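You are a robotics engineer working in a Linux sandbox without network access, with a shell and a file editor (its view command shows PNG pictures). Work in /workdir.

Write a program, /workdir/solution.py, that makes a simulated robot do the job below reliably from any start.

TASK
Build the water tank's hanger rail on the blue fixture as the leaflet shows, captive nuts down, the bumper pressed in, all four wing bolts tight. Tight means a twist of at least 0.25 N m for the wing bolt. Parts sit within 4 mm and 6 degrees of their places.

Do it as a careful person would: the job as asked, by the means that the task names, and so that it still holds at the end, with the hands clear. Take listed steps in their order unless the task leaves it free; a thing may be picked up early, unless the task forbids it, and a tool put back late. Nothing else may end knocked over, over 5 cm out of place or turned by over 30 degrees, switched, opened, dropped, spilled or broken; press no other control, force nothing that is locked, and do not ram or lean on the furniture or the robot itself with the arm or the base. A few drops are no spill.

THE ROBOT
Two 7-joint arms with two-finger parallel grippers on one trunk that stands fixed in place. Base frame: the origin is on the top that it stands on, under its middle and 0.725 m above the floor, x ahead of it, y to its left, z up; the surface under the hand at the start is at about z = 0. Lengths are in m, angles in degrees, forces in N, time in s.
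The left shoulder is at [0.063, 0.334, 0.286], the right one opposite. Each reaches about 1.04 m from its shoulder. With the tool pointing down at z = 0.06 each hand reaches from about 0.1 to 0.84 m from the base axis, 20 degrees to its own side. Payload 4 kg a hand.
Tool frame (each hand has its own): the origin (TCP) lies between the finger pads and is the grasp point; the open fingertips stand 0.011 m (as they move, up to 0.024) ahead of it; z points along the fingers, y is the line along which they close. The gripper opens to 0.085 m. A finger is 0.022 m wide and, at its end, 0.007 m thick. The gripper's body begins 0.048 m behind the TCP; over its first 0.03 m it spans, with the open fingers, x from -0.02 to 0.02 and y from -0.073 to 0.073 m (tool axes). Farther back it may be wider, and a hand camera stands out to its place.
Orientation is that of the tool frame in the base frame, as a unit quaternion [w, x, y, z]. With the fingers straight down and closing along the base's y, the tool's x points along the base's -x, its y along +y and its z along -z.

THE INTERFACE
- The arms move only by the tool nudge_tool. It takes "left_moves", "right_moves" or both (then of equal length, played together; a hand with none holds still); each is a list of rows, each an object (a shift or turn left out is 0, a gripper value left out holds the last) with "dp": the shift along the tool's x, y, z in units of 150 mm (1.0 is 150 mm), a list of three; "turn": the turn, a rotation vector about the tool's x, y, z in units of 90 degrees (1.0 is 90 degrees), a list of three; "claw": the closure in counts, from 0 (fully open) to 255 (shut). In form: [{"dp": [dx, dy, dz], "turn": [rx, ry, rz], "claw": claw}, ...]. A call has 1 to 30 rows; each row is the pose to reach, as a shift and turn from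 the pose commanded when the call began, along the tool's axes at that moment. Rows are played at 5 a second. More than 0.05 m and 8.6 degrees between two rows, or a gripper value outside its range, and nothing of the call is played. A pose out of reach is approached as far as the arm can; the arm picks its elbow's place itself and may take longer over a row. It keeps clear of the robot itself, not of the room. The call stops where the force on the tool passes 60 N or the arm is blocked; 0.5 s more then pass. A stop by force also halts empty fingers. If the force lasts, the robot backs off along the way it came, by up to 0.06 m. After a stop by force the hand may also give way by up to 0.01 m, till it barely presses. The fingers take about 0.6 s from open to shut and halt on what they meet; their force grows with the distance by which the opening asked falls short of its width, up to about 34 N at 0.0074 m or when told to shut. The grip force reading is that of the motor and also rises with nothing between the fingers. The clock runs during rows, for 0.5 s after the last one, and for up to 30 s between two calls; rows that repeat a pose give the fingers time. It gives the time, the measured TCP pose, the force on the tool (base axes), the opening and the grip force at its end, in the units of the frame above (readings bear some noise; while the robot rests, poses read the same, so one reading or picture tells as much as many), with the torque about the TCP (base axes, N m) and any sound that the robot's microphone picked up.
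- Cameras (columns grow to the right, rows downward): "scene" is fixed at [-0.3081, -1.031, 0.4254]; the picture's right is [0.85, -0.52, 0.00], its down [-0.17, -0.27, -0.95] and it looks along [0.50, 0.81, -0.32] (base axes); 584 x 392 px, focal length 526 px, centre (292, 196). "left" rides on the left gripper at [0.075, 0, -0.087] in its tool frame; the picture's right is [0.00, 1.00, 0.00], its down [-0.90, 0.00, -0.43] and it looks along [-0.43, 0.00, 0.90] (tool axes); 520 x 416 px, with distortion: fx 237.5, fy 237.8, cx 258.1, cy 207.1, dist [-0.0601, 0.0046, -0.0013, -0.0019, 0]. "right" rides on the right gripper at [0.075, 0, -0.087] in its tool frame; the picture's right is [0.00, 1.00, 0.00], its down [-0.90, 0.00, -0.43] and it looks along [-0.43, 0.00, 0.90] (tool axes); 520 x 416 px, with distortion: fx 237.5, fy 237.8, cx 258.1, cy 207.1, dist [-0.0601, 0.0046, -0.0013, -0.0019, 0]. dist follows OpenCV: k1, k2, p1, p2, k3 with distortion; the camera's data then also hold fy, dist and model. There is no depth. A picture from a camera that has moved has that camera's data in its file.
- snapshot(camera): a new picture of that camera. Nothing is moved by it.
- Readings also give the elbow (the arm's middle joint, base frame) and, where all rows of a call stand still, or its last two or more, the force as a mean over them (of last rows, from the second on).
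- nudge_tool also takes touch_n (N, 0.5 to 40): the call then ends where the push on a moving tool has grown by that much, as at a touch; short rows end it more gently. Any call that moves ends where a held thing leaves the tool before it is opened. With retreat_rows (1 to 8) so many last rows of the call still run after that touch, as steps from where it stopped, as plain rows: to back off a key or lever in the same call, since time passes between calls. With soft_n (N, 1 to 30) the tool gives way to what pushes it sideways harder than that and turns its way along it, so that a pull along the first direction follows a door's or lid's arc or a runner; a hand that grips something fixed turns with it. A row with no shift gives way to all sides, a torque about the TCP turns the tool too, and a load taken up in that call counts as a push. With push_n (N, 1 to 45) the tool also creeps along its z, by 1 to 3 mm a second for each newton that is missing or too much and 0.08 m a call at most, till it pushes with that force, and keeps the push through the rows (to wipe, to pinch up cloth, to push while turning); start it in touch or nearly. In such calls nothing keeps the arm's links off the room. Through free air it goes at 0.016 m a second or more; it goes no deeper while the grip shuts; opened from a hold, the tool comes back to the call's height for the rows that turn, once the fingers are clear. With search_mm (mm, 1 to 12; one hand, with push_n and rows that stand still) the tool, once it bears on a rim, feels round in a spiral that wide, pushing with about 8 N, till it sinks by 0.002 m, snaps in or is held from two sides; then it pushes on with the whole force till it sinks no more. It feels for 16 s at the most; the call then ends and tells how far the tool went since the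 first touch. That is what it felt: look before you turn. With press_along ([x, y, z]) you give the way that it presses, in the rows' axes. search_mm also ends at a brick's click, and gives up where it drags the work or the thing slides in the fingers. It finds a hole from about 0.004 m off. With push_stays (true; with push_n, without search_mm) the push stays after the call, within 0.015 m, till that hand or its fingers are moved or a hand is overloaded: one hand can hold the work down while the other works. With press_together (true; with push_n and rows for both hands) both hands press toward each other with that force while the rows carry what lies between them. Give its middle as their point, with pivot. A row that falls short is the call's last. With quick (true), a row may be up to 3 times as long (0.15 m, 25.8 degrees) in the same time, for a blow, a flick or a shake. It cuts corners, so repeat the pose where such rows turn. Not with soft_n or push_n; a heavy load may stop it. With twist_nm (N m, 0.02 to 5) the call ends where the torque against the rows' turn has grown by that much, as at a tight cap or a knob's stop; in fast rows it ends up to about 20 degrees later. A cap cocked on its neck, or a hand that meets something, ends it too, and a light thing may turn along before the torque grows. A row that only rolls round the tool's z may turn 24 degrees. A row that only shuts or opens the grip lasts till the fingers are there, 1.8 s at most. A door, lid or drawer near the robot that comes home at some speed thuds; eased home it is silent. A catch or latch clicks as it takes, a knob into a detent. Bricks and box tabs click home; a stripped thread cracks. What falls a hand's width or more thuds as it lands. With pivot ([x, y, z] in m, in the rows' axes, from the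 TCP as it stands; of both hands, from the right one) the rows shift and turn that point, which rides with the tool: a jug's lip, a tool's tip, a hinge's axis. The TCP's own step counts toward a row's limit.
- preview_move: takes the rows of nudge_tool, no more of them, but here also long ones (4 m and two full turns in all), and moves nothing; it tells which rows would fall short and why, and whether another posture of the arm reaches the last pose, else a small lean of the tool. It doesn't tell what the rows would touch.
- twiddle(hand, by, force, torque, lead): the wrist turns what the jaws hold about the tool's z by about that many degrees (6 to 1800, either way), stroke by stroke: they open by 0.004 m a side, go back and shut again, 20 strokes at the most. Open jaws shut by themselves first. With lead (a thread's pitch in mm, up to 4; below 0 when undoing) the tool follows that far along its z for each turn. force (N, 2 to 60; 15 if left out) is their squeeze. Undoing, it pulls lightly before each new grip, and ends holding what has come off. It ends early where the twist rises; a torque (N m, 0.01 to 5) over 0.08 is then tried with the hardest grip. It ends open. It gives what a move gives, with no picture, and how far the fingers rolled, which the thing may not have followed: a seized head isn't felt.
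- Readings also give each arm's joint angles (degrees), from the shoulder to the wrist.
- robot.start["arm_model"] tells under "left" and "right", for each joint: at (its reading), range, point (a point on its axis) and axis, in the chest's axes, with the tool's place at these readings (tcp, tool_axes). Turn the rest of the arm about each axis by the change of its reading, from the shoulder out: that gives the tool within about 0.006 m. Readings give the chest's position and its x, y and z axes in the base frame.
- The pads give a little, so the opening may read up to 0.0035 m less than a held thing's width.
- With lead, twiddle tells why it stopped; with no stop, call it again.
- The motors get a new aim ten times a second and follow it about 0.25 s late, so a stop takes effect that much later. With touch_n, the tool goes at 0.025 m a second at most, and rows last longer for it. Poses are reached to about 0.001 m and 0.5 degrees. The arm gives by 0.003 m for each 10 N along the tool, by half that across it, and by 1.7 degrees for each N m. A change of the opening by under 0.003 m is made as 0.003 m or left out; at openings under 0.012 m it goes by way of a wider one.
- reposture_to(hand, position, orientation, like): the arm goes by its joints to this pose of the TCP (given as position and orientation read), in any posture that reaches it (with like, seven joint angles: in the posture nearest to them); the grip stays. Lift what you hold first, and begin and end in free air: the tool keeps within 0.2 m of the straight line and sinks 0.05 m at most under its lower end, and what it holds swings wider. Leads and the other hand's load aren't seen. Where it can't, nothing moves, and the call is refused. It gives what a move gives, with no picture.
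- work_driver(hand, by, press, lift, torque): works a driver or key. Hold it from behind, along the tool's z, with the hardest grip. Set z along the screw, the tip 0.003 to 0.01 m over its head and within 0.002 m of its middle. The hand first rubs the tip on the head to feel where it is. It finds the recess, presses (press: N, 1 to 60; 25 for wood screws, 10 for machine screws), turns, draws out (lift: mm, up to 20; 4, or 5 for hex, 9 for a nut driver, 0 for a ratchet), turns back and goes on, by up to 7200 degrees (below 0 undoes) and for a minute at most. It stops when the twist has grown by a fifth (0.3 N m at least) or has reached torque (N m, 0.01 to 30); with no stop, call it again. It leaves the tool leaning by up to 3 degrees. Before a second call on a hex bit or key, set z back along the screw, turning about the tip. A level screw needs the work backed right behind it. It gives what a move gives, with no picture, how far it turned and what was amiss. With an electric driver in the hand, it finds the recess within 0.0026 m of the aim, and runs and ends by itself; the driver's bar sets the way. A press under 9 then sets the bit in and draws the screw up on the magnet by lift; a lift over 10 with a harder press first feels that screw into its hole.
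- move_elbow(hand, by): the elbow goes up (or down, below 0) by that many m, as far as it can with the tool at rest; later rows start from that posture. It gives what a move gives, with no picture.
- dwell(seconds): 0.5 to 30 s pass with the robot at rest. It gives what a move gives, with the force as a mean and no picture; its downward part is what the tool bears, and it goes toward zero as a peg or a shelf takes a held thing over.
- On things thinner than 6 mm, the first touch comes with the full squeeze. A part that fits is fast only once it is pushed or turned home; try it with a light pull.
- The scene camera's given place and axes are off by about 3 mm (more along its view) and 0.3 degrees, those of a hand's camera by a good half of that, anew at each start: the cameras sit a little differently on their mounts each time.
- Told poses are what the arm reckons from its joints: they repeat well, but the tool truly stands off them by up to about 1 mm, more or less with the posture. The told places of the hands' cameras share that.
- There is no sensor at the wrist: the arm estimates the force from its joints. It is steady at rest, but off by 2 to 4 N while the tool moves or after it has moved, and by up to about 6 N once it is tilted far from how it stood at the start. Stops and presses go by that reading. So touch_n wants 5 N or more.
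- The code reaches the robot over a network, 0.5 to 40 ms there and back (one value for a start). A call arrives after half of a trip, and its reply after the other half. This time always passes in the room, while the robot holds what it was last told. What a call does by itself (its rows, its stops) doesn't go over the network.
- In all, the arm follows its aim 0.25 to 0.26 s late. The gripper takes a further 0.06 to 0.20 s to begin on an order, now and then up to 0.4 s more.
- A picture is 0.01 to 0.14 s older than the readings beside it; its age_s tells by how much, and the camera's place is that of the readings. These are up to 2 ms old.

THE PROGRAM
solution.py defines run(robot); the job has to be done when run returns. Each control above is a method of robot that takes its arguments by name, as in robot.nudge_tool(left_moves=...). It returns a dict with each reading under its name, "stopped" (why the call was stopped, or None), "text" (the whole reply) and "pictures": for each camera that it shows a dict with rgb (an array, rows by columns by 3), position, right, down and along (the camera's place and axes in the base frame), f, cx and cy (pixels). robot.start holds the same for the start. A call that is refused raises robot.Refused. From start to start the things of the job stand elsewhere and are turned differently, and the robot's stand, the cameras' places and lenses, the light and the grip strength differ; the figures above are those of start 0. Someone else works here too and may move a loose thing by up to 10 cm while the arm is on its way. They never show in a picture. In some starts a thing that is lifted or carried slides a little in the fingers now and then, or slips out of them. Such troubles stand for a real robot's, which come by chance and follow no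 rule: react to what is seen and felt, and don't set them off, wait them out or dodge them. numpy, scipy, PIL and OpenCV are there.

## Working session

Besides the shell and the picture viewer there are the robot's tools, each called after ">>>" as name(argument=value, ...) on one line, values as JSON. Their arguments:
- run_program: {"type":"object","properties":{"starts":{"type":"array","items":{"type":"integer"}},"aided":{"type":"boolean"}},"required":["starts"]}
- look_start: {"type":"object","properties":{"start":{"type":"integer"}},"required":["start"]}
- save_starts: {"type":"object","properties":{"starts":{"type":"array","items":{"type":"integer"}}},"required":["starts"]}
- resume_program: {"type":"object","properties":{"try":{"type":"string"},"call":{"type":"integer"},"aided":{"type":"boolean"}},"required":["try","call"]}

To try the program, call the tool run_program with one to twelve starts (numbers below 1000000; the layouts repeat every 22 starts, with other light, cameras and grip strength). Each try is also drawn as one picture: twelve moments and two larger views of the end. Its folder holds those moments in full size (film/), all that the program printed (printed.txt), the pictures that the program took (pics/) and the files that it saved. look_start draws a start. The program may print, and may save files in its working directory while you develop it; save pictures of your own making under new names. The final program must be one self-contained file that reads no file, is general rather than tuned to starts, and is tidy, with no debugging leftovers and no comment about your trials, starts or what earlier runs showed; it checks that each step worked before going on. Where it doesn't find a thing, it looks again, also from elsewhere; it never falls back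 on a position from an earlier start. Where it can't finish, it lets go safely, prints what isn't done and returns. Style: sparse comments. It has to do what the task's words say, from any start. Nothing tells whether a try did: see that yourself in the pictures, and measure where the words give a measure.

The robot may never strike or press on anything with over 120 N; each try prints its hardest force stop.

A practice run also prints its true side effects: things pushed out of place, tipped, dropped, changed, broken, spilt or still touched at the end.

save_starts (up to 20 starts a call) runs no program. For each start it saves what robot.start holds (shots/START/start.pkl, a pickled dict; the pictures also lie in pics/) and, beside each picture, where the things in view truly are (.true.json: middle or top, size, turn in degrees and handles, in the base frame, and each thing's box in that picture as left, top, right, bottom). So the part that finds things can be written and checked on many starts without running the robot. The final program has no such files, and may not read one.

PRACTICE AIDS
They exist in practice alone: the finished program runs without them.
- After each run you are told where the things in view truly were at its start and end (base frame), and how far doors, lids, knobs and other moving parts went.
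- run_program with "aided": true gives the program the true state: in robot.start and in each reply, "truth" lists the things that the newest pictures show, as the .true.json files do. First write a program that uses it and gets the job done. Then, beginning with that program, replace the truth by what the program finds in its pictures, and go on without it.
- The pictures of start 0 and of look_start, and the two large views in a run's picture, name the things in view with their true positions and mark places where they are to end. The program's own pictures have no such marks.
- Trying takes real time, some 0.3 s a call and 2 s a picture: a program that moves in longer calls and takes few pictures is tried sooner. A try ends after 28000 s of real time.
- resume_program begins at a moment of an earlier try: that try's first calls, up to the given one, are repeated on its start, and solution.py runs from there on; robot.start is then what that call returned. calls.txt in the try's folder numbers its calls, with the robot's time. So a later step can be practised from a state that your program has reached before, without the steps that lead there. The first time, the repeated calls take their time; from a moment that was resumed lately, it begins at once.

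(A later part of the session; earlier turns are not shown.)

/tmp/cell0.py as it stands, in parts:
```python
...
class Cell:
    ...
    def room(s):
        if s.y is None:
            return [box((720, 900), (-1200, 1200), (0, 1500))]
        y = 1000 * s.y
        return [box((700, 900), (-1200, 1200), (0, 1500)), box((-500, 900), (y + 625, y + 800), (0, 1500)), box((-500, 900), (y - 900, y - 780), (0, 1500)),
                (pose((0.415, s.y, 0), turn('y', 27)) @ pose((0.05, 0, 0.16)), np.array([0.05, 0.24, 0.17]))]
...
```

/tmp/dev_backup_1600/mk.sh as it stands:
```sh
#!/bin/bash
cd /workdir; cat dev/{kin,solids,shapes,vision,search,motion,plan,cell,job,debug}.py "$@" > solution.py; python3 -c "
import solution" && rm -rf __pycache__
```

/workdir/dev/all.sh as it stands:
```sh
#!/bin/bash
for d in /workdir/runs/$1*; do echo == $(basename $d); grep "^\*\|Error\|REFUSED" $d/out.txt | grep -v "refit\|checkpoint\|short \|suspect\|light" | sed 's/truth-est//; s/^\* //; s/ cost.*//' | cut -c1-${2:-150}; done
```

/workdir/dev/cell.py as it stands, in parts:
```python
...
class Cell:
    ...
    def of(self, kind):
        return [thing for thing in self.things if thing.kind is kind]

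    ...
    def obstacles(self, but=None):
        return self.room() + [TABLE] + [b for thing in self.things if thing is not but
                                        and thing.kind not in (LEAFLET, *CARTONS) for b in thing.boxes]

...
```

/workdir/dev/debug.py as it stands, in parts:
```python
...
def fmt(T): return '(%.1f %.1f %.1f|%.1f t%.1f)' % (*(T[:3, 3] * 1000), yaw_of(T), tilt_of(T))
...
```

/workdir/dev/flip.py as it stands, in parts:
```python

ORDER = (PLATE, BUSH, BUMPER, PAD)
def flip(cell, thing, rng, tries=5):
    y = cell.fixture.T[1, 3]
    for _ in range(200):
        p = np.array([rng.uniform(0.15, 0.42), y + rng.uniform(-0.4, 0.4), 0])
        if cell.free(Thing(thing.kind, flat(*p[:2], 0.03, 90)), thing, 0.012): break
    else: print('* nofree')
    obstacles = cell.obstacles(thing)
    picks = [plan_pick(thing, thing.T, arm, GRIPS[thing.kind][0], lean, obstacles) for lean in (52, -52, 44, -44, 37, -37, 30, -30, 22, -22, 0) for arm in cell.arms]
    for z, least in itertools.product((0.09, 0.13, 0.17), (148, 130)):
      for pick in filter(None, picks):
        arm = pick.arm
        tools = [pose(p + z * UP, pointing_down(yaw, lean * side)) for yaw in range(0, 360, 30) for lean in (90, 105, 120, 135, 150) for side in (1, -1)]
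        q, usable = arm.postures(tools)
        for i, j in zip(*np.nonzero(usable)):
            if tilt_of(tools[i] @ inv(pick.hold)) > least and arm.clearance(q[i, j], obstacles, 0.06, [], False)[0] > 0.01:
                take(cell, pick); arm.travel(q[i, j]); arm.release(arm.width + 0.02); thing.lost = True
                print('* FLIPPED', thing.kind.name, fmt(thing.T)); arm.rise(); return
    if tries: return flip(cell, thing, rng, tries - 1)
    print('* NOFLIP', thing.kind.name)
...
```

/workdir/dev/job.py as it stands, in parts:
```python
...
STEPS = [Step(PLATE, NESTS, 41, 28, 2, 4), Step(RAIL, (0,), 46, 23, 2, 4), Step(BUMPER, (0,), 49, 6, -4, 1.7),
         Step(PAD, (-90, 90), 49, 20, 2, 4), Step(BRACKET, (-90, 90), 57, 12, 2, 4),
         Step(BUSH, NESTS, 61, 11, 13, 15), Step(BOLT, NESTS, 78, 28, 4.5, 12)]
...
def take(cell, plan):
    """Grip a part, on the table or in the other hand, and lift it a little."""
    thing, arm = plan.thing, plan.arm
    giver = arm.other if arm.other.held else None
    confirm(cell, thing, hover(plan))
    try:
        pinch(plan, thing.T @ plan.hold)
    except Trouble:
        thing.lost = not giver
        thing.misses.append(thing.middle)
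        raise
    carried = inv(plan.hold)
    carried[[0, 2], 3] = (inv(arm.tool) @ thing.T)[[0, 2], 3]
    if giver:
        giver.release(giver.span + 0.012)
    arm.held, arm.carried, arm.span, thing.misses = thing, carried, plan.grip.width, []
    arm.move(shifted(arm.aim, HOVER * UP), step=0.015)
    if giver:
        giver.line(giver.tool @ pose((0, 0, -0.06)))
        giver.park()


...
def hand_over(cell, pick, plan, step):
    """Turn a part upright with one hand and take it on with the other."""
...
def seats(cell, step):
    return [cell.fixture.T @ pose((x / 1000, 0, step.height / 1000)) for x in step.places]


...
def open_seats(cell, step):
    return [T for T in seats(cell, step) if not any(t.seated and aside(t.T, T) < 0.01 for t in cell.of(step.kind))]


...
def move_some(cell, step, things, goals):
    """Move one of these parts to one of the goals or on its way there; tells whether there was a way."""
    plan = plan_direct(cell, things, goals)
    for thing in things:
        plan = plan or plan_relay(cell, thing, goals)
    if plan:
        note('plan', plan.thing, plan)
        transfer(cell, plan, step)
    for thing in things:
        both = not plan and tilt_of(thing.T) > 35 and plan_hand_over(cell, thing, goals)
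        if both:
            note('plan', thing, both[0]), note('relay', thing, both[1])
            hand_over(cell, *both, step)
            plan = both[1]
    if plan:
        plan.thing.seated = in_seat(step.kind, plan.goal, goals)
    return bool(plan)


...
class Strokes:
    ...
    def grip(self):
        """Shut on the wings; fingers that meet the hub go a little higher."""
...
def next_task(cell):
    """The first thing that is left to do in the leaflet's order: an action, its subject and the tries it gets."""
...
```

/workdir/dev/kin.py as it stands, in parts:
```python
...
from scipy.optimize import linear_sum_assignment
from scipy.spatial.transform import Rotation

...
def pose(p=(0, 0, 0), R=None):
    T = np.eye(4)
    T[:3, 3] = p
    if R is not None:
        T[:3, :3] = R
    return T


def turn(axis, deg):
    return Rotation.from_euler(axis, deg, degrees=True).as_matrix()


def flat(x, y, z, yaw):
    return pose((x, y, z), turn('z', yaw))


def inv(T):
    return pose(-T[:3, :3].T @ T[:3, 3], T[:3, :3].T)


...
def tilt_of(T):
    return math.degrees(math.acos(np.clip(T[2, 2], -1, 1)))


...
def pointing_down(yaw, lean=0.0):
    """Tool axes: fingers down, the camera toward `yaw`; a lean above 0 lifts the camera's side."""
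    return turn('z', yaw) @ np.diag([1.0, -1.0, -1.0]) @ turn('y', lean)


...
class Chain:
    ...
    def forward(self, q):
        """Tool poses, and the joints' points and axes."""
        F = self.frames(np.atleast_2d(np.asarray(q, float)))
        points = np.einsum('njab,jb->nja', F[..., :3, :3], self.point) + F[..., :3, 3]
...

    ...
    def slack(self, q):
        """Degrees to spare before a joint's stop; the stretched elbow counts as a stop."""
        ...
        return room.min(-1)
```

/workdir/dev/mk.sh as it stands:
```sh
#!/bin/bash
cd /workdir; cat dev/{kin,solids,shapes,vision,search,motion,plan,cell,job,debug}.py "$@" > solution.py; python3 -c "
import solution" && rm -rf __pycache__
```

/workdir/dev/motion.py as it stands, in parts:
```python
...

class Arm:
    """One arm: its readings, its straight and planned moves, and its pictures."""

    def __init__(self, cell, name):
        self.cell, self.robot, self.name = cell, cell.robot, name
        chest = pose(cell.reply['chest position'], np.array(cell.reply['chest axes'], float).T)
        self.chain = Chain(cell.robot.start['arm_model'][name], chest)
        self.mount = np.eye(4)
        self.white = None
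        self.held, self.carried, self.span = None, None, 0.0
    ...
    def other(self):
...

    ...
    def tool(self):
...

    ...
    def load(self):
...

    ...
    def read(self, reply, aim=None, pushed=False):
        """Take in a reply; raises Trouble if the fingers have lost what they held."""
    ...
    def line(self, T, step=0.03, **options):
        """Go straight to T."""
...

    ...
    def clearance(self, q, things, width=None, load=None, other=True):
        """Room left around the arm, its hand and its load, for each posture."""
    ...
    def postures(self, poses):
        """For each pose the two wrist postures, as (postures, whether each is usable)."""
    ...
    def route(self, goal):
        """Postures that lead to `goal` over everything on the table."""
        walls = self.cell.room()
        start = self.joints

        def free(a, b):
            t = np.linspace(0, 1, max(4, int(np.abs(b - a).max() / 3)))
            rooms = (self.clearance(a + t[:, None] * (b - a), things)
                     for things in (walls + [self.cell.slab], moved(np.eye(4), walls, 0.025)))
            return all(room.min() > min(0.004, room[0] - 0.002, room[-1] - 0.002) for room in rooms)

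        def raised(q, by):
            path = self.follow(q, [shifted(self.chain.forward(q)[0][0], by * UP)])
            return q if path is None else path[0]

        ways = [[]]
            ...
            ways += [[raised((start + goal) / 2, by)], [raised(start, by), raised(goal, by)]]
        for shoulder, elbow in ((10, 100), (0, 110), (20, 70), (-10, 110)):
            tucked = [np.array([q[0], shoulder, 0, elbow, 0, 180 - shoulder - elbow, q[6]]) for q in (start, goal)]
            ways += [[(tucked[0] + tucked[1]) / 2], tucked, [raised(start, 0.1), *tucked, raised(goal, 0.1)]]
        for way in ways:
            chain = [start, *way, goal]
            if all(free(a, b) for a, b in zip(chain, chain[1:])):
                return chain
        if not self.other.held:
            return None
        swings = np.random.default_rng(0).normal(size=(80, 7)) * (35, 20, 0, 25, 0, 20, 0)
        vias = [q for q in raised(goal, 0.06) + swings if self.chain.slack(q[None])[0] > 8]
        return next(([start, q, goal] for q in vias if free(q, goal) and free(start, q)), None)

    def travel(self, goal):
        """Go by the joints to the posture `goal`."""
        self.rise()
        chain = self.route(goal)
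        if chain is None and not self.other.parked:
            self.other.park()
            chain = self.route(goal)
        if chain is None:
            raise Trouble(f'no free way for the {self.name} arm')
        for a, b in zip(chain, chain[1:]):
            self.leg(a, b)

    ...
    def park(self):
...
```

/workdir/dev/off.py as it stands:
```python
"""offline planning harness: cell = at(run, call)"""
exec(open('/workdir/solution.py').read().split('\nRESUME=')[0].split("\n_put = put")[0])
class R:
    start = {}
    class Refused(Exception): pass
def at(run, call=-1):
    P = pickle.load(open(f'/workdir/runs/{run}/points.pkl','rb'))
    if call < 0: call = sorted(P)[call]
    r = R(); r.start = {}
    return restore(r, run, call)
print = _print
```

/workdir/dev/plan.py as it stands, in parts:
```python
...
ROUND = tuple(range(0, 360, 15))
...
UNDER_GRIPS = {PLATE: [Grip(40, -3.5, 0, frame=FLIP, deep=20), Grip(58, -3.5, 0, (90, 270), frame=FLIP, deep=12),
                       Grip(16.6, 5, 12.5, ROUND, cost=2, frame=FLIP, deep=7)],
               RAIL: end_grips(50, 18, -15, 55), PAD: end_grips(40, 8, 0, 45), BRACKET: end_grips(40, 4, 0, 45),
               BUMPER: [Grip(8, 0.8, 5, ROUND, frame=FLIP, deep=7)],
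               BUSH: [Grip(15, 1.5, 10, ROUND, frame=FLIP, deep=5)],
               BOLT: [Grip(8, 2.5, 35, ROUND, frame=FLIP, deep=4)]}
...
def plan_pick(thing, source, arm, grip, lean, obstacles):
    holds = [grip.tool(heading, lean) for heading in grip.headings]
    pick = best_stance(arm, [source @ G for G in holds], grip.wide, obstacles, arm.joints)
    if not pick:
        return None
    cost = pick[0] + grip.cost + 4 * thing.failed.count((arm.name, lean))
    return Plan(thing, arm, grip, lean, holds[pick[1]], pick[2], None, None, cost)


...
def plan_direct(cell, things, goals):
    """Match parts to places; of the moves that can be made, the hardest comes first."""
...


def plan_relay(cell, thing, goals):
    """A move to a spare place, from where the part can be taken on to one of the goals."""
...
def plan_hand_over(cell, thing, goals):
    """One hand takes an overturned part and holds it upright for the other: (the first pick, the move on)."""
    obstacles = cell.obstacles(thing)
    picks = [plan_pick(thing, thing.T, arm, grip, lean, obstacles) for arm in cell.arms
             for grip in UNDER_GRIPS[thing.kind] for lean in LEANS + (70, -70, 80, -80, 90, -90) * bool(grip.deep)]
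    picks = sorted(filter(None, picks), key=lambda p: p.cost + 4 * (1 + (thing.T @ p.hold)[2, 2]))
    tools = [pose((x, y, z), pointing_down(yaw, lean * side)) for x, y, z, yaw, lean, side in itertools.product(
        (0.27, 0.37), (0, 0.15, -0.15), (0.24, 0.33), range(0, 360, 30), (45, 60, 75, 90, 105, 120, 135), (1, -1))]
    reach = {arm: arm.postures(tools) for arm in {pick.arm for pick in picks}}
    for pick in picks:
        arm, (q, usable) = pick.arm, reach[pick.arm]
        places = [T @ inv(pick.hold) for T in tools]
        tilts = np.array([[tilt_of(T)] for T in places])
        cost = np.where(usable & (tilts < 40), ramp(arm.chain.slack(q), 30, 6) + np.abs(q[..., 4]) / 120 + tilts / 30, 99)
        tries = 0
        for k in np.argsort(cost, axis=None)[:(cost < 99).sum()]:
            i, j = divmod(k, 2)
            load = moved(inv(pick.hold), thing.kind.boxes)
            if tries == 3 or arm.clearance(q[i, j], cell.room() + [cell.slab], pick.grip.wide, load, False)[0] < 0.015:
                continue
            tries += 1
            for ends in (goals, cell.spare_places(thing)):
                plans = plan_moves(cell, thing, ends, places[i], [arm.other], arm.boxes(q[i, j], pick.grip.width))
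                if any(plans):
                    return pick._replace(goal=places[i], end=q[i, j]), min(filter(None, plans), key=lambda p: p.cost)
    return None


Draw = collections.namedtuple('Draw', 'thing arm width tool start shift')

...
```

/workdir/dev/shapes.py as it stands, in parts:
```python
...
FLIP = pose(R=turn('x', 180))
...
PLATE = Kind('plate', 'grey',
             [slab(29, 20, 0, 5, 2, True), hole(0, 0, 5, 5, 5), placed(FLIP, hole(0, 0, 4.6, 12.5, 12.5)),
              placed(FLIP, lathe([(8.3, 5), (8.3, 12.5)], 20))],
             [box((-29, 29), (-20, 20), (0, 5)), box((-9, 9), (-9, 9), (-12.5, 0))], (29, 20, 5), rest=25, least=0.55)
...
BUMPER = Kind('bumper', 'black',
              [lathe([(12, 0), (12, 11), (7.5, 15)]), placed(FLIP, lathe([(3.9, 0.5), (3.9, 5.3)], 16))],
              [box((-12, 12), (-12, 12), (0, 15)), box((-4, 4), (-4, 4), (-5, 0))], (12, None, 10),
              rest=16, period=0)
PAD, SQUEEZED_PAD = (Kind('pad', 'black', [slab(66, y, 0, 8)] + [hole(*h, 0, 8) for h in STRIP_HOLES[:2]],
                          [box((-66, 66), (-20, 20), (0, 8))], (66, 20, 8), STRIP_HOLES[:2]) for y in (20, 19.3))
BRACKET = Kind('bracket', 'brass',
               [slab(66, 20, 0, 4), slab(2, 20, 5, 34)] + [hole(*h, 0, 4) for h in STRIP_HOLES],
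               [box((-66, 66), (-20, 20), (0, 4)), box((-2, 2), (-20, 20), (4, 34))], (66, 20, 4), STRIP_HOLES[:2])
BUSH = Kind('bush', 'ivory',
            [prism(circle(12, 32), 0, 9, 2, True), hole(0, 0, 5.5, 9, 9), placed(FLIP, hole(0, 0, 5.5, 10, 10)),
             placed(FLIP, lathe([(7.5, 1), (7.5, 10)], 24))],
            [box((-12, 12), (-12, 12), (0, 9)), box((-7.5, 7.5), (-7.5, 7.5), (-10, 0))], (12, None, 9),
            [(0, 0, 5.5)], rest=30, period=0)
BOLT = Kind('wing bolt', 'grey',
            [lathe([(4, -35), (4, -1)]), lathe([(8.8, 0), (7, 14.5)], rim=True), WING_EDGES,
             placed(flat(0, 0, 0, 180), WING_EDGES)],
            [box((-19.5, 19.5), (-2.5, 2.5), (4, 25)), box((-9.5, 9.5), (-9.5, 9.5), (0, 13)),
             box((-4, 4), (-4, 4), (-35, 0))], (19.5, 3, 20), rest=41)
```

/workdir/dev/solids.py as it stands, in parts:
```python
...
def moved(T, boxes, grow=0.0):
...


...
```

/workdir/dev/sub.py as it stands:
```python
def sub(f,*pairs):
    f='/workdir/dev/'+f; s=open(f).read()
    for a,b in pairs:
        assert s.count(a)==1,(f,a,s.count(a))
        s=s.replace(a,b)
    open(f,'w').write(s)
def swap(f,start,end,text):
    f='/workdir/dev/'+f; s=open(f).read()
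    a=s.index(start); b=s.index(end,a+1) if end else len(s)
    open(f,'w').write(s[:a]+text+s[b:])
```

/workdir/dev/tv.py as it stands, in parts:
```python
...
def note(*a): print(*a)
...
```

```bash
cd /workdir; head -30 dev/kin.py | grep import; python3 - <<'E'
exec(open('/workdir/dev/sub.py').read())
swap('motion.py',"        if not self.other.held:\n            return None\n","    def travel(",'''        if not (self.other.held or self.other.parked):
            return None
        rng = np.random.default_rng(0)
        mix = rng.uniform(size=(400, 7)) ** 0.5 * np.repeat([[1], [-1]], 200, 0) / 2 + 0.5
        vias = start + mix * (goal - start) + rng.normal(size=(400, 7)) * (25, 18, 10, 22, 20, 25, 25)
        vias = vias[self.chain.slack(vias) > 8]
        vias = vias[self.clearance(vias, moved(np.eye(4), walls, 0.025) + [self.cell.slab]) > 0.012]
        return shortest_way(np.vstack([start, goal, vias]), free)

''')
sub('motion.py',("class Arm:\n",'''def shortest_way(nodes, free):
    """The shortest chain of postures from the first node to the second whose links are all free, or None."""
    cost = np.linalg.norm(nodes[:, None] - nodes, axis=2) ** 1.5 + 300
    checked = set()
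    for _ in range(150):
        before, chain = dijkstra(cost, indices=1, return_predecessors=True)[1], [0]
        while chain[-1] > 1 or len(chain) == 1:
            chain.append(before[chain[-1]])
        if chain[-1] < 0:
            return None
        for a, b in zip(chain, chain[1:]):
            if (a, b) not in checked and not free(nodes[a], nodes[b]):
                cost[a, b] = cost[b, a] = np.inf
                break
            checked.add((a, b))
        else:
            return list(nodes[chain])
    return None


class Arm:
'''))
sub('kin.py',("from scipy.spatial","from scipy.sparse.csgraph import dijkstra\nfrom scipy.spatial"))
sub('job.py',("""        giver.line(giver.tool @ pose((0, 0, -0.06)))
        giver.park()
""","""        giver.line(giver.tool @ pose((0, 0, -0.09)))
        with contextlib.suppress(Trouble):
            giver.park()
"""))
E
dev/mk.sh; cat > /tmp/t.py <<'E'
exec(open('/workdir/dev/off.py').read())
for call in (87,121,156,182,264,295):
    cell=at('042_start115',call)
    kind=PLATE if call<200 else BUMPER
    step=next(s for s in STEPS if s.kind is kind)
    thing=cell.of(kind)[0]
    t0=time.time(); both=plan_hand_over(cell,thing,seats(cell,step))
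    print(call,fmt(thing.T),'plan %.1fs'%(time.time()-t0))
    if not both: continue
    pick,plan=both; arm=pick.arm
    cell.reply=dict(cell.reply); cell.reply[arm.name+'_joint angles']=pick.start; cell.reply[arm.name+'_grip_width']=pick.grip.width
    s=np.sign(arm.other.chain.shoulder[1])
    q,u=arm.other.postures([pose(arm.other.chain.shoulder + turn('z', s*70) @ (0.3, 0, 0.02), pointing_down(s*70))]); cell.reply[arm.other.name+'_joint angles']=q[0][u[0]][0]
    arm.held,arm.carried=thing,inv(pick.hold); arm.other.parked=True
    t0=time.time(); r=arm.route(pick.end); print('  giver',arm.name,pick.lean,np.round(pick.start),np.round(pick.end),r and len(r),'%.1fs'%(time.time()-t0))
    cell.reply[arm.name+'_joint angles']=pick.end; cell.reply[arm.other.name+'_grip_width']=plan.grip.wide
    t0=time.time(); r=arm.other.route(plan.start); print('  taker',r and len(r),'%.1fs'%(time.time()-t0))
E
python3 /tmp/t.py
```

```text
import collections
import contextlib
import copy
import functools
import itertools
import math
import re
import cv2
import numpy as np
from scipy.optimize import linear_sum_assignment
from scipy.spatial.transform import Rotation
87 (310.4 -401.0 6.7|6.2 t173.4) plan 1.6s
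  giver right -37 [-37.  24.   5. 121. -25.  62. -25.] [  30.   49.    0.  123.   58. -101.   -7.] 4 0.9s
  taker None 0.3s
121 (310.1 -402.0 6.7|6.1 t173.4) plan 1.4s
  giver right -44 [-42.  29.   3. 117. -26.  67. -22.] [  30.   49.    0.  123.   58. -101.   -7.] 5 1.2s
  taker 3 0.1s
156 (310.1 -402.3 7.4|6.4 t172.6) plan 1.5s
  giver right -52 [-46.  34.   2. 114. -26.  73. -19.] [ 82.  35.   0. 129. -54. -80.  13.] 3 0.3s
  taker None 0.4sTraceback (most recent call last):
  File "/tmp/t.py", line 3, in <module>
    cell=at('042_start115',call)
  File "<string>", line 10, in at
  File "<string>", line 2148, in restore
KeyError: 182
```

```bash
cd /workdir; sed -i 's/for call in (87,121,156,182,264,295)/for call in (87,156,264,295)/' /tmp/t.py; cat >> /tmp/t.py <<'E'
    o=arm.other; print('   goal',np.round(plan.start),'lean',plan.lean,fmt(o.chain.forward(plan.start)[0][0]),'giver',fmt(arm.chain.forward(pick.end)[0][0]),'room',o.clearance(np.array([o.joints,plan.start]),cell.room()+[cell.slab]), np.round(o.clearance(o.joints+np.linspace(0,1,12)[:,None]*(plan.start-o.joints),cell.room()+[cell.slab])*1000))
E
python3 /tmp/t.py
```

```text
87 (310.4 -401.0 6.7|6.2 t173.4) plan 1.5s
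  giver right -37 [-37.  24.   5. 121. -25.  62. -25.] [  30.   49.    0.  123.   58. -101.   -7.] 4 0.9s
  taker None 0.3s
   goal [ -8. -17.  -0. 109. -41.  71.   8.] lean 22 (365.1 177.0 448.6|14.0 t136.9) giver (370.0 150.0 330.0|-90.0 t75.0) room [-0.11579397  0.02      ] [-116. -133. -135. -140. -146. -138. -101.  -70.  -46.  -22.    1.   20.]
156 (310.1 -402.3 7.4|6.4 t172.6) plan 1.6s
  giver right -52 [-46.  34.   2. 114. -26.  73. -19.] [ 82.  35.   0. 129. -54. -80.  13.] 3 0.3s
  taker None 0.4s
   goal [  -4.   16.    0.   78.  -38.  107. -129.] lean -22 (393.1 169.0 444.5|134.0 t136.9) giver (370.0 150.0 330.0|4.9 t90.0) room [-0.11579397  0.01794177] [-116. -119. -120. -123. -133. -139. -141. -134. -101.  -65.  -25.   18.]
264 (250.2 32.7 13.0|118.7 t90.6) plan 0.9s
  giver left -90 [ 57.  18.  -0. 119.   0.  44.   9.] [ 83.  35.   0. 129. -54. -80.  13.] 3 0.0s
  taker 2 0.0s
   goal [ 17.   7.   0.  72. -12. 100. -94.] lean -12 (386.3 -162.0 459.5|-75.0 t168.0) giver (370.0 -150.0 330.0|-82.7 t90.0) room [0.02 0.02] [20. 20. 20. 20. 20. 20. 20. 20. 20. 20. 20. 20.]
295 (274.7 24.8 12.5|100.2 t89.2) plan 0.9s
  giver left 80 [ 57.  29.  -1. 101.   4.  60.  14.] [ 83.  50.   0. 127.  67.  91.   2.] 3 0.0s
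  taker 2 0.0s
   goal [  50.   43.    0.   33.  -12.  104. -144.] lean -12 (393.1 160.1 369.9|-91.4 t168.9) giver (370.0 150.0 240.0|-156.5 t90.0) room [0.02 0.02] [20. 20. 20. 20. 20. 20. 20. 20. 20. 20. 20. 20.]
```

```bash
cd /workdir; python3 - <<'E'
exec(open('/workdir/dev/sub.py').read())
sub('motion.py',("        start = self.joints\n\n        def free","        start = self.joints\n        if self.clearance(goal, [])[0] < -0.012:\n            return None\n\n        def free"))
sub('plan.py',("cell.room() + [cell.slab], pick.grip.wide, load, False)[0] < 0.015","cell.room() + [cell.slab], pick.grip.wide, load)[0] < 0.015"))
swap('job.py',"    for thing in things:\n        both = not plan","    if plan:\n        plan.thing.seated","""    for thing in things:
        if not plan and tilt_of(thing.T) > 35:
            for arm in cell.arms:
                arm.park()
            pick, plan = plan_hand_over(cell, thing, goals)
            if plan:
                note('plan', thing, pick), note('relay', thing, plan)
                hand_over(cell, pick, plan, step)
""")
sub('plan.py',("key=lambda p: p.cost)\n    return None\n\n\nDraw","key=lambda p: p.cost)\n    return None, None\n\n\nDraw"))
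E
dev/mk.sh; cat > /tmp/t.py <<'E'
exec(open('/workdir/dev/off.py').read())
def setq(cell,arm,q,w=None):
    cell.reply=dict(cell.reply); cell.reply[arm.name+'_joint angles']=q
    T=arm.chain.forward(q)[0][0]; x,y,z,ww=Rotation.from_matrix(T[:3,:3]).as_quat()
    cell.reply[arm.name+'_position']=T[:3,3]; cell.reply[arm.name+'_orientation']=[ww,x,y,z]
    if w: cell.reply[arm.name+'_grip_width']=w
def park(cell,arm):
    arm.parked=False; arm.travel=lambda q: setq(cell,arm,q); arm.park()
rng=np.random.default_rng(1)
POSES={PLATE:[(FLIP,5)],BUSH:[(FLIP,9),(pose(R=turn('x',75)),11)],BUMPER:[(FLIP,15),(pose(R=turn('x',90)),12)],BOLT:[(pose(R=turn('x',-85)@turn('z',22)),8.5),(pose(R=turn('x',-85)@turn('z',-22)),8.5)],PAD:[(FLIP,8),(pose(R=turn('x',90)),20)],BRACKET:[(pose(R=turn('x',90)),20)]}
run,kind=sys.argv[1],[k for k in POSES if sys.argv[2] in k.name][0]
step=next(s for s in STEPS if s.kind is kind)
P=pickle.load(open(f'/workdir/runs/{run}/points.pkl','rb'))
for c in sorted(P):
    cell=at(run,c)
    if next_task(cell)[1] is step: break
thing=cell.of(kind)[0]; y=cell.fixture.T[1,3]; goals=open_seats(cell,step)
for n in range(int(sys.argv[3])):
    D,z=POSES[kind][n%len(POSES[kind])]
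    while True:
        thing.T=flat(rng.uniform(0.08,0.42),y+rng.uniform(-0.42,0.42),z/1000,rng.uniform(0,360))@D
        if cell.free(thing,thing,0.002): break
    for a in cell.arms: a.held=None
    for a in cell.arms: park(cell,a)
    t0=time.time()
    goal=[goals[n%len(goals)]]
    p=plan_direct(cell,[thing],goal); how='direct'
    if not p: p=plan_relay(cell,thing,goal); how='relay'
    if p: print(fmt(thing.T),how,p.lean); continue
    pick,plan=plan_hand_over(cell,thing,goal)
    if not pick: print(fmt(thing.T),'NONE'); continue
    arm=pick.arm; setq(cell,arm,pick.start,pick.grip.width); arm.held,arm.carried=thing,inv(pick.hold)
    r=arm.route(pick.end); setq(cell,arm,pick.end); setq(cell,arm.other,arm.other.joints,plan.grip.wide)
    r2=arm.other.route(plan.start)
    print(fmt(thing.T),'hand',pick.lean,round(pick.grip.width*1000),'routes',r and len(r),r2 and len(r2),'goal z',round(plan.goal[2,3]*1000),'%.0fs'%(time.time()-t0))
E
sed -i '1a import sys' /tmp/t.py; cp /tmp/t.py dev/th3.py; (for k in plate bush bumper; do echo $k; python3 dev/th3.py 040_start113 $k 8; done > /tmp/o1 2>&1 &  for k in bolt pad bracket; do echo $k; python3 dev/th3.py 040_start114 $k 8; done > /tmp/o2 2>&1; wait); cat /tmp/o1 /tmp/o2
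```

```text
plate
(89.4 28.2 5.0|-166.3 t180.0) NONE
(234.2 -492.2 5.0|145.1 t180.0) hand -37 17 routes 3 2 goal z 41 2s
(255.5 -507.4 5.0|-135.5 t180.0) hand -37 40 routes 4 3 goal z 25 3s
(93.5 -160.7 5.0|165.4 t180.0) hand 37 40 routes 3 2 goal z 25 3s
(101.2 -66.0 5.0|-53.1 t180.0) hand 37 40 routes 5 2 goal z 25 3s
(347.6 -443.8 5.0|-71.1 t180.0) hand 37 17 routes 4 2 goal z 25 2s
(88.3 -39.0 5.0|-29.1 t180.0) NONE
(362.6 -552.1 5.0|-62.8 t180.0) hand -37 40 routes None 3 goal z 25 5s
bush
(254.0 193.6 9.0|51.9 t180.0) hand -37 15 routes 6 2 goal z 61 2s
(361.4 -261.0 11.0|-162.1 t75.0) direct -12
(89.4 28.2 9.0|-166.3 t180.0) NONE
(234.2 -492.2 11.0|145.1 t75.0) direct -12
(149.2 -384.4 9.0|-89.9 t180.0) hand -37 15 routes 3 2 goal z 61 2s
(255.5 -507.4 11.0|-135.5 t75.0) hand 90 15 routes 3 2 goal z 61 1s
(344.1 -89.8 9.0|-29.8 t180.0) hand -37 15 routes 3 2 goal z 61 2s
(93.5 -160.7 11.0|165.4 t75.0) direct -52
bumper
(254.0 193.6 15.0|51.9 t180.0) hand -37 8 routes 6 2 goal z 49 2s
(361.4 -261.0 12.0|-162.1 t90.0) hand 90 8 routes 4 2 goal z 49 1s
(89.4 28.2 15.0|-166.3 t180.0) NONE
(234.2 -492.2 12.0|145.1 t90.0) hand 90 8 routes 3 2 goal z 49 1s
(149.2 -384.4 15.0|-89.9 t180.0) hand -37 8 routes 5 2 goal z 49 2s
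(255.5 -507.4 12.0|-135.5 t90.0) hand 80 8 routes 3 2 goal z 49 1s
(344.1 -89.8 15.0|-29.8 t180.0) hand -37 8 routes 3 2 goal z 49 2s
(93.5 -160.7 12.0|165.4 t90.0) hand -90 8 routes 3 2 goal z 49 1s
bolt
(361.4 138.2 8.5|-160.1 t85.0) NONE
(89.4 427.4 8.5|-168.3 t85.0) NONE
(344.1 309.4 8.5|-27.8 t85.0) NONE
(93.5 238.5 8.5|163.3 t85.0) NONE
(101.2 333.2 8.5|-51.0 t85.0) NONE
(281.6 13.0 8.5|-59.7 t85.0) NONE
(347.6 -44.6 8.5|-69.1 t85.0) NONE
(372.8 530.8 8.5|167.9 t85.0) NONE
pad
(93.5 238.5 8.0|165.4 t180.0) NONE
(101.2 333.2 20.0|-53.1 t90.0) NONE
(324.8 496.4 8.0|101.5 t180.0) hand -37 40 routes None 2 goal z 49 4s
(88.3 360.2 20.0|-29.1 t90.0) NONE
(361.1 538.3 8.0|-122.3 t180.0) hand 37 40 routes 4 2 goal z 49 2s
(82.0 15.0 20.0|151.6 t90.0) NONE
(326.6 343.7 8.0|155.2 t180.0) NONE
(374.9 325.5 20.0|-68.3 t90.0) NONE
bracket
(89.4 427.4 20.0|-166.3 t90.0) NONE
(344.1 309.4 20.0|-29.8 t90.0) direct -44
(93.5 238.5 20.0|165.4 t90.0) NONE
(101.2 333.2 20.0|-53.1 t90.0) NONE
(372.8 530.8 20.0|169.9 t90.0) direct 52
(324.8 496.4 20.0|101.5 t90.0) NONE
(88.3 360.2 20.0|-29.1 t90.0) NONE
(361.1 538.3 20.0|-122.3 t90.0) direct -37
```

```bash
cd /workdir; grep -H -A1 "found \(wing bolt\|bush\|bumper\|anchor plate\|plate\|bracket\)" runs/0[23]*/out.txt | grep "found\|plan" | grep -v " t[0-9]\.[0-9])" | sed 's/runs\///; s/\/out.txt//' | cut -c1-160 | grep -v "033_start7.*plate" | head -40; cat > /tmp/t2.py <<'E'
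exec(open('/workdir/dev/th3.py').read().split('for n in range')[0])
thing.T=flat(0.345,0.31,0.0085,-30)@POSES[BOLT][0][0]
for a in cell.arms: park(cell,a)
obst=cell.obstacles(thing)
for arm in cell.arms:
  for lean in (80,-80,90,-90):
    g=UNDER_GRIPS[BOLT][0]; tools=[thing.T@g.tool(h,lean) for h in g.headings]
    st=[T for T in tools if T[2,2]<-0.9]
    q,u=arm.postures(st)
    print(arm.name,lean,[fmt(T) for T in st[:2]],u.sum(),np.round(arm.clearance(q[u],obst,g.wide,[],False)*1000), bool(plan_pick(thing,thing.T,arm,g,lean,obst)))
E
python3 /tmp/t2.py 040_start114 bolt 1
```

```text
027_start2:* [c469 p88] found wing bolt (481.8 569.0 62.1|-98.2 t160.8) met 0.34 views 3 truth-est[-269.2 -218.2 8.1 y68 t12]
027_start6:* [c394 p69] found bush (129.5 -31.2 62.7|-18.5 t71.2) met 0.27 views 3 truth-est[211.0 59.0 -51.6 y36 t90]
027_start6:* [c422 p75] found bush (178.2 176.2 54.6|-5.0 t101.6) met 0.56 views 3 truth-est[31.3 83.8 6.3 y80 t0]
027_start6:* [c432 p78] found bush (169.4 171.5 50.9|-23.2 t72.6) met 0.50 views 3 truth-est[41.1 88.5 10.2 y-82 t0]
027_start6:* [c470 p87] found bush (269.5 24.9 74.5|-141.6 t58.1) met 0.28 views 3 truth-est[70.4 2.7 -63.2 y-21 t90]
027_start6:* [c515 p99] found bush (484.8 -148.7 64.1|-168.7 t72.5) met 0.40 views 3 truth-est[-145.3 176.7 -53.0 y6 t90]
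027_start6:* [c525 p102] found bush (490.0 -182.3 73.0|179.4 t107.7) met 0.30 views 3 truth-est[-149.5 210.3 -62.2 y18 t90]
027_start6:* [c580 p117] found bush (485.3 630.2 80.5|154.5 t104.1) met 0.39 views 3 truth-est[-275.8 -280.3 -19.7 y42 t0]
027_start6:* [c590 p120] found bush (486.8 670.6 80.4|-157.8 t109.0) met 0.45 views 3 truth-est[-277.3 -320.6 -19.5 y-6 t0]
027_start6-Stopped: a bush was not found again
033_start10:* [c117 p23] found anchor plate (212.6 33.2 15.7|57.6 t47.4) met 0.82 views 0 truth-est[0.0 1.3 -0.2 y0 t48]
033_start10:* [c229 p41] found bumper (281.2 -637.1 5.3|0.9 t17.1) met 0.85 views 0 
033_start12:* [c89 p20] found anchor plate (163.4 459.2 14.4|160.8 t18.8) met 0.90 views 0 truth-est[-0.1 0.6 0.1 y0 t19]
033_start12:* [c366 p64] found bush (312.7 -45.7 10.9|15.2 t82.5) met 0.75 views 0 truth-est[-1.2 0.8 0.2 y82 t90]
034_start102:* [c484 p86] found wing bolt (216.9 347.5 79.9|156.8 t15.0) met 0.68 views 3 
034_start102:* [c495 p89] found wing bolt (173.7 258.0 23.7|68.9 t180.0) met 0.69 views 3 
034_start104:* [c358 p66] found bush (211.6 259.1 66.1|0.5 t22.1) met 0.86 views 3 
036_start101:* [c438 p87] found bush (210.8 -50.3 64.3|-51.8 t20.5) met 0.89 views 3 truth-est[-0.7 -0.9 0.2 y39 t19]
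036_start101:* [c515 p105] found bush (210.0 -230.3 63.7|-152.6 t13.8) met 0.93 views 3 truth-est[-0.0 -0.9 0.7 y-12 t14]
036_start101:* [c582 p120] found bush (210.7 -50.3 64.1|-51.9 t19.2) met 0.86 views 3 truth-est[-0.7 -0.9 0.4 y39 t18]
036_start101:* [c663 p138] found bush (209.0 -228.6 64.1|154.7 t18.8) met 0.91 views 3 truth-est[-0.2 -0.4 0.4 y77 t18]
036_start101:* [c731 p153] found bush (210.5 -50.1 64.1|-102.8 t19.6) met 0.88 views 3 truth-est[-0.5 -1.1 0.3 y-60 t19]
036_start101:* [c992 p207] found bush (208.0 -228.9 63.9|-55.1 t15.8) met 0.94 views 3 truth-est[-0.2 -0.1 0.6 y-46 t19]
036_start102:* [c497 p97] found bush (209.4 349.0 64.1|-154.5 t17.6) met 0.94 views 3 truth-est[-0.5 -0.0 0.4 y-13 t18]
039_start101:* [c443 p19] found bush (211.3 -140.3 63.9|-152.2 t19.2) met 0.85 views 3 truth-est[-0.3 -0.9 0.6 y-41 t19]
039_start101:* [c512 p34] found bush (211.3 -50.3 64.0|0.7 t20.4) met 0.88 views 3 truth-est[-0.2 -0.9 0.4 y-15 t20]
left 80 ['(337.6 291.7 29.1|-121.3 t163.5)', '(332.5 294.7 29.0|-118.6 t163.0)'] 1 [-0.] False
left -80 ['(337.6 291.7 29.1|58.7 t163.5)', '(332.5 294.7 29.0|61.4 t163.0)'] 1 [-0.] False
left 90 ['(344.2 293.0 26.6|-120.0 t157.5)', '(339.6 295.5 27.9|-120.0 t171.4)'] 2 [-5. -0.] False
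left -90 ['(344.2 293.0 26.6|60.0 t157.5)', '(339.6 295.5 27.9|60.0 t171.4)'] 2 [-5. -0.] False
right 80 ['(337.6 291.7 29.1|-121.3 t163.5)', '(332.5 294.7 29.0|-118.6 t163.0)'] 1 [-0.] False
right -80 ['(337.6 291.7 29.1|58.7 t163.5)', '(332.5 294.7 29.0|61.4 t163.0)'] 2 [-0. -0.] False
right 90 ['(344.2 293.0 26.6|-120.0 t157.5)', '(339.6 295.5 27.9|-120.0 t171.4)'] 3 [-5. -0. -5.] False
right -90 ['(344.2 293.0 26.6|60.0 t157.5)', '(339.6 295.5 27.9|60.0 t171.4)'] 4 [-5. -0. -0. -5.] False
```

```bash
cd /workdir; python3 - <<'E'
exec(open('/workdir/dev/sub.py').read())
sub('plan.py',("    holds = [grip.tool(heading, lean) for heading in grip.headings]\n","""    up = (source @ grip.frame)[2]
    level = math.degrees(math.atan2(up[1], up[0])) if grip.headings is ROUND and abs(up[2]) < 0.99 else 0
    holds = [grip.tool(level + heading, lean) for heading in grip.headings]
"""))
sub('flip.py',("ORDER = (PLATE, BUSH, BUMPER, PAD)","ORDER = (BOLT, PLATE, BUSH, BUMPER)"),("(148, 130))","(148, 130) if thing.kind is not BOLT else (60,))"),("take(cell, pick); arm.travel","arm.other.park(); take(cell, pick); arm.travel"),
("    obstacles = cell.obstacles(thing)\n","    obstacles = cell.obstacles(thing)\n    for a in cell.arms: a.park()\n"),("0.06, [], False)[0] > 0.01","0.06, [])[0] > 0.012"),
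("for lean in (90, 105, 120, 135, 150)","for lean in (60, 90, 105, 120, 135, 150)"))
E
dev/mk.sh; (python3 dev/th3.py 040_start113 bolt 8 > /tmp/o1 2>&1 &  python3 dev/th3.py 040_start114 bolt 8 > /tmp/o2 2>&1; wait); cat /tmp/o1 /tmp/o2; dev/mk.sh dev/flip.py
```

```text
(254.0 193.6 8.5|53.9 t85.0) hand 80 8 routes 3 2 goal z 78 1s
(361.4 -261.0 8.5|-164.2 t85.0) hand -90 8 routes 3 2 goal z 78 1s
(89.4 28.2 8.5|-164.3 t85.0) NONE
(234.2 -492.2 8.5|143.1 t85.0) hand 70 8 routes 4 2 goal z 78 1s
(149.2 -384.4 8.5|-87.9 t85.0) NONE
(255.5 -507.4 8.5|-137.6 t85.0) NONE
(344.1 -89.8 8.5|-27.8 t85.0) hand 90 8 routes 4 2 goal z 78 1s
(93.5 -160.7 8.5|163.3 t85.0) hand -90 8 routes 4 2 goal z 78 1s
(361.4 138.2 8.5|-160.1 t85.0) hand 90 8 routes 4 2 goal z 78 1s
(89.4 427.4 8.5|-168.3 t85.0) NONE
(344.1 309.4 8.5|-27.8 t85.0) hand -90 8 routes 3 2 goal z 78 1s
(93.5 238.5 8.5|163.3 t85.0) NONE
(101.2 333.2 8.5|-51.0 t85.0) NONE
(281.6 13.0 8.5|-59.7 t85.0) hand 90 8 routes 4 2 goal z 78 1s
(347.6 -44.6 8.5|-69.1 t85.0) hand 90 8 routes 4 2 goal z 78 1s
(372.8 530.8 8.5|167.9 t85.0) hand 90 8 routes 4 2 goal z 78 1s
```

>>> run_program(starts=[115,116], aided=true)

```text
start 115: the program ran to its end; ended at 4376 s after 1379 calls; force stops 1, the hardest at 63 N; side effects: stock straps was pushed out of place; picture: runs/043_start115/film.png
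truly, at the start (base frame, m): welded anchor plate middle [0.14, 0.171, 0.021], turned -85.0 degrees; welded anchor plate middle [0.147, 0.081, 0.021], turned -85.0 degrees; welded anchor plate middle [0.219, 0.177, 0.021], turned -85.0 degrees; welded anchor plate middle [0.226, 0.087, 0.021], turned -85.0 degrees; channel rail middle [0.314, -0.168, 0.009], turned -85.0 degrees; rubber pad middle [0.328, 0.1, 0.004], turned -92.0 degrees; strap bracket middle [0.338, -0.482, 0.017], turned -92.0 degrees; rubber pad middle [0.44, 0.152, 0.004], turned -88.0 degrees; strap bracket middle [0.417, -0.499, 0.017], turned -109.0 degrees; flanged bush middle [0.139, -0.437, 0.03], turned -78.0 degrees; flanged bush middle [0.15, -0.49, 0.03], turned -78.0 degrees; flanged bush middle [0.161, -0.543, 0.03], turned -78.0 degrees; flanged bush middle [0.172, -0.596, 0.03], turned -78.0 degrees; wing bolt middle [0.2, -0.425, 0.036], turned -78.0 degrees; wing bolt middle [0.211, -0.478, 0.036], turned -78.0 degrees; wing bolt middle [0.222, -0.531, 0.036], turned -78.0 degrees
truly, at the end (base frame, m): welded anchor plate middle [0.14, 0.171, 0.021], turned -85.0 degrees; welded anchor plate middle [0.147, 0.081, 0.021], turned -85.0 degrees; welded anchor plate middle [0.219, 0.177, 0.021], turned -85.0 degrees; welded anchor plate middle [0.227, 0.087, 0.021], turned 94.0 degrees; channel rail middle [0.314, -0.168, 0.009], turned -85.0 degrees; rubber pad middle [0.328, 0.1, 0.004], turned -92.0 degrees; strap bracket middle [0.337, -0.482, 0.017], turned -91.0 degrees; rubber pad middle [0.433, 0.223, 0.004], turned -69.0 degrees; strap bracket middle [0.417, -0.499, 0.017], turned -109.0 degrees; flanged bush middle [0.139, -0.437, 0.03], turned -78.0 degrees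; flanged bush middle [0.15, -0.49, 0.03], turned -78.0 degrees; flanged bush middle [0.161, -0.543, 0.03], turned -78.0 degrees; flanged bush middle [0.262, -0.425, 0.01], turned 148.0 degrees; wing bolt middle [0.2, -0.425, 0.036], turned -78.0 degrees; wing bolt middle [0.211, -0.478, 0.036], turned -78.0 degrees; wing bolt middle [0.222, -0.531, 0.036], turned -78.0 degrees
 in place; 2 x pad not in place; 2 x bracket not in place; 1 x bush not in place; 1 x wing bolt not in place; 1 x bumper not pressed in; 4 x wing bolt not tight

start 116: the program ran to its end; ended at 2074 s after 645 calls; force stops 1, the hardest at 60 N; side effects: stock clips was pushed out of place; picture: runs/043_start116/film.png
truly, at the start (base frame, m): welded anchor plate middle [0.102, 0.577, 0.021], turned -62.0 degrees; welded anchor plate middle [0.144, 0.498, 0.021], turned -62.0 degrees; welded anchor plate middle [0.173, 0.615, 0.021], turned -62.0 degrees; welded anchor plate middle [0.215, 0.535, 0.021], turned -62.0 degrees; channel rail middle [0.314, 0.252, 0.009], turned -95.0 degrees; rubber pad middle [0.328, 0.542, 0.004], turned -85.0 degrees; strap bracket middle [0.312, -0.045, 0.017], turned -104.0 degrees; rubber pad middle [0.397, 0.537, 0.004], turned -93.0 degrees; strap bracket middle [0.435, -0.096, 0.017], turned -77.0 degrees; flanged bush middle [0.173, -0.023, 0.03], turned -108.0 degrees; flanged bush middle [0.156, -0.074, 0.03], turned -108.0 degrees; flanged bush middle [0.14, -0.125, 0.03], turned -108.0 degrees; flanged bush middle [0.123, -0.177, 0.03], turned -108.0 degrees; wing bolt middle [0.232, -0.042, 0.036], turned -108.0 degrees; wing bolt middle [0.215, -0.093, 0.036], turned -108.0 degrees; wing bolt middle [0.199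, -0.144, 0.036], turned -108.0 degrees
truly, at the end (base frame, m): welded anchor plate middle [0.102, 0.577, 0.021], turned -62.0 degrees; welded anchor plate middle [0.144, 0.497, 0.021], turned -62.0 degrees; welded anchor plate middle [0.173, 0.614, 0.021], turned -62.0 degrees; welded anchor plate middle [0.219, 0.53, 0.021], turned -62.0 degrees; channel rail middle [0.304, 0.253, 0.009], turned -97.0 degrees; rubber pad middle [0.328, 0.542, 0.004], turned -85.0 degrees; strap bracket middle [0.312, -0.045, 0.017], turned -104.0 degrees; rubber pad middle [0.397, 0.537, 0.004], turned -93.0 degrees; strap bracket middle [0.397, -0.125, 0.017], turned -94.0 degrees; flanged bush middle [0.173, -0.023, 0.03], turned -108.0 degrees; flanged bush middle [0.156, -0.074, 0.03], turned -108.0 degrees; flanged bush middle [0.139, -0.125, 0.03], turned -108.0 degrees; flanged bush middle [0.122, -0.177, 0.03], turned -153.0 degrees; wing bolt middle [0.232, -0.042, 0.036], turned -108.0 degrees; wing bolt middle [0.215, -0.093, 0.036], turned -108.0 degrees; wing bolt middle [0.197, -0.145, 0.036], turned -109.0 degrees
n place; 1 x bumper not in place; 2 x pad not in place; 2 x bracket not in place; 1 x wing bolt not in place; 1 x bumper not pressed in; 4 x wing bolt not tight
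```

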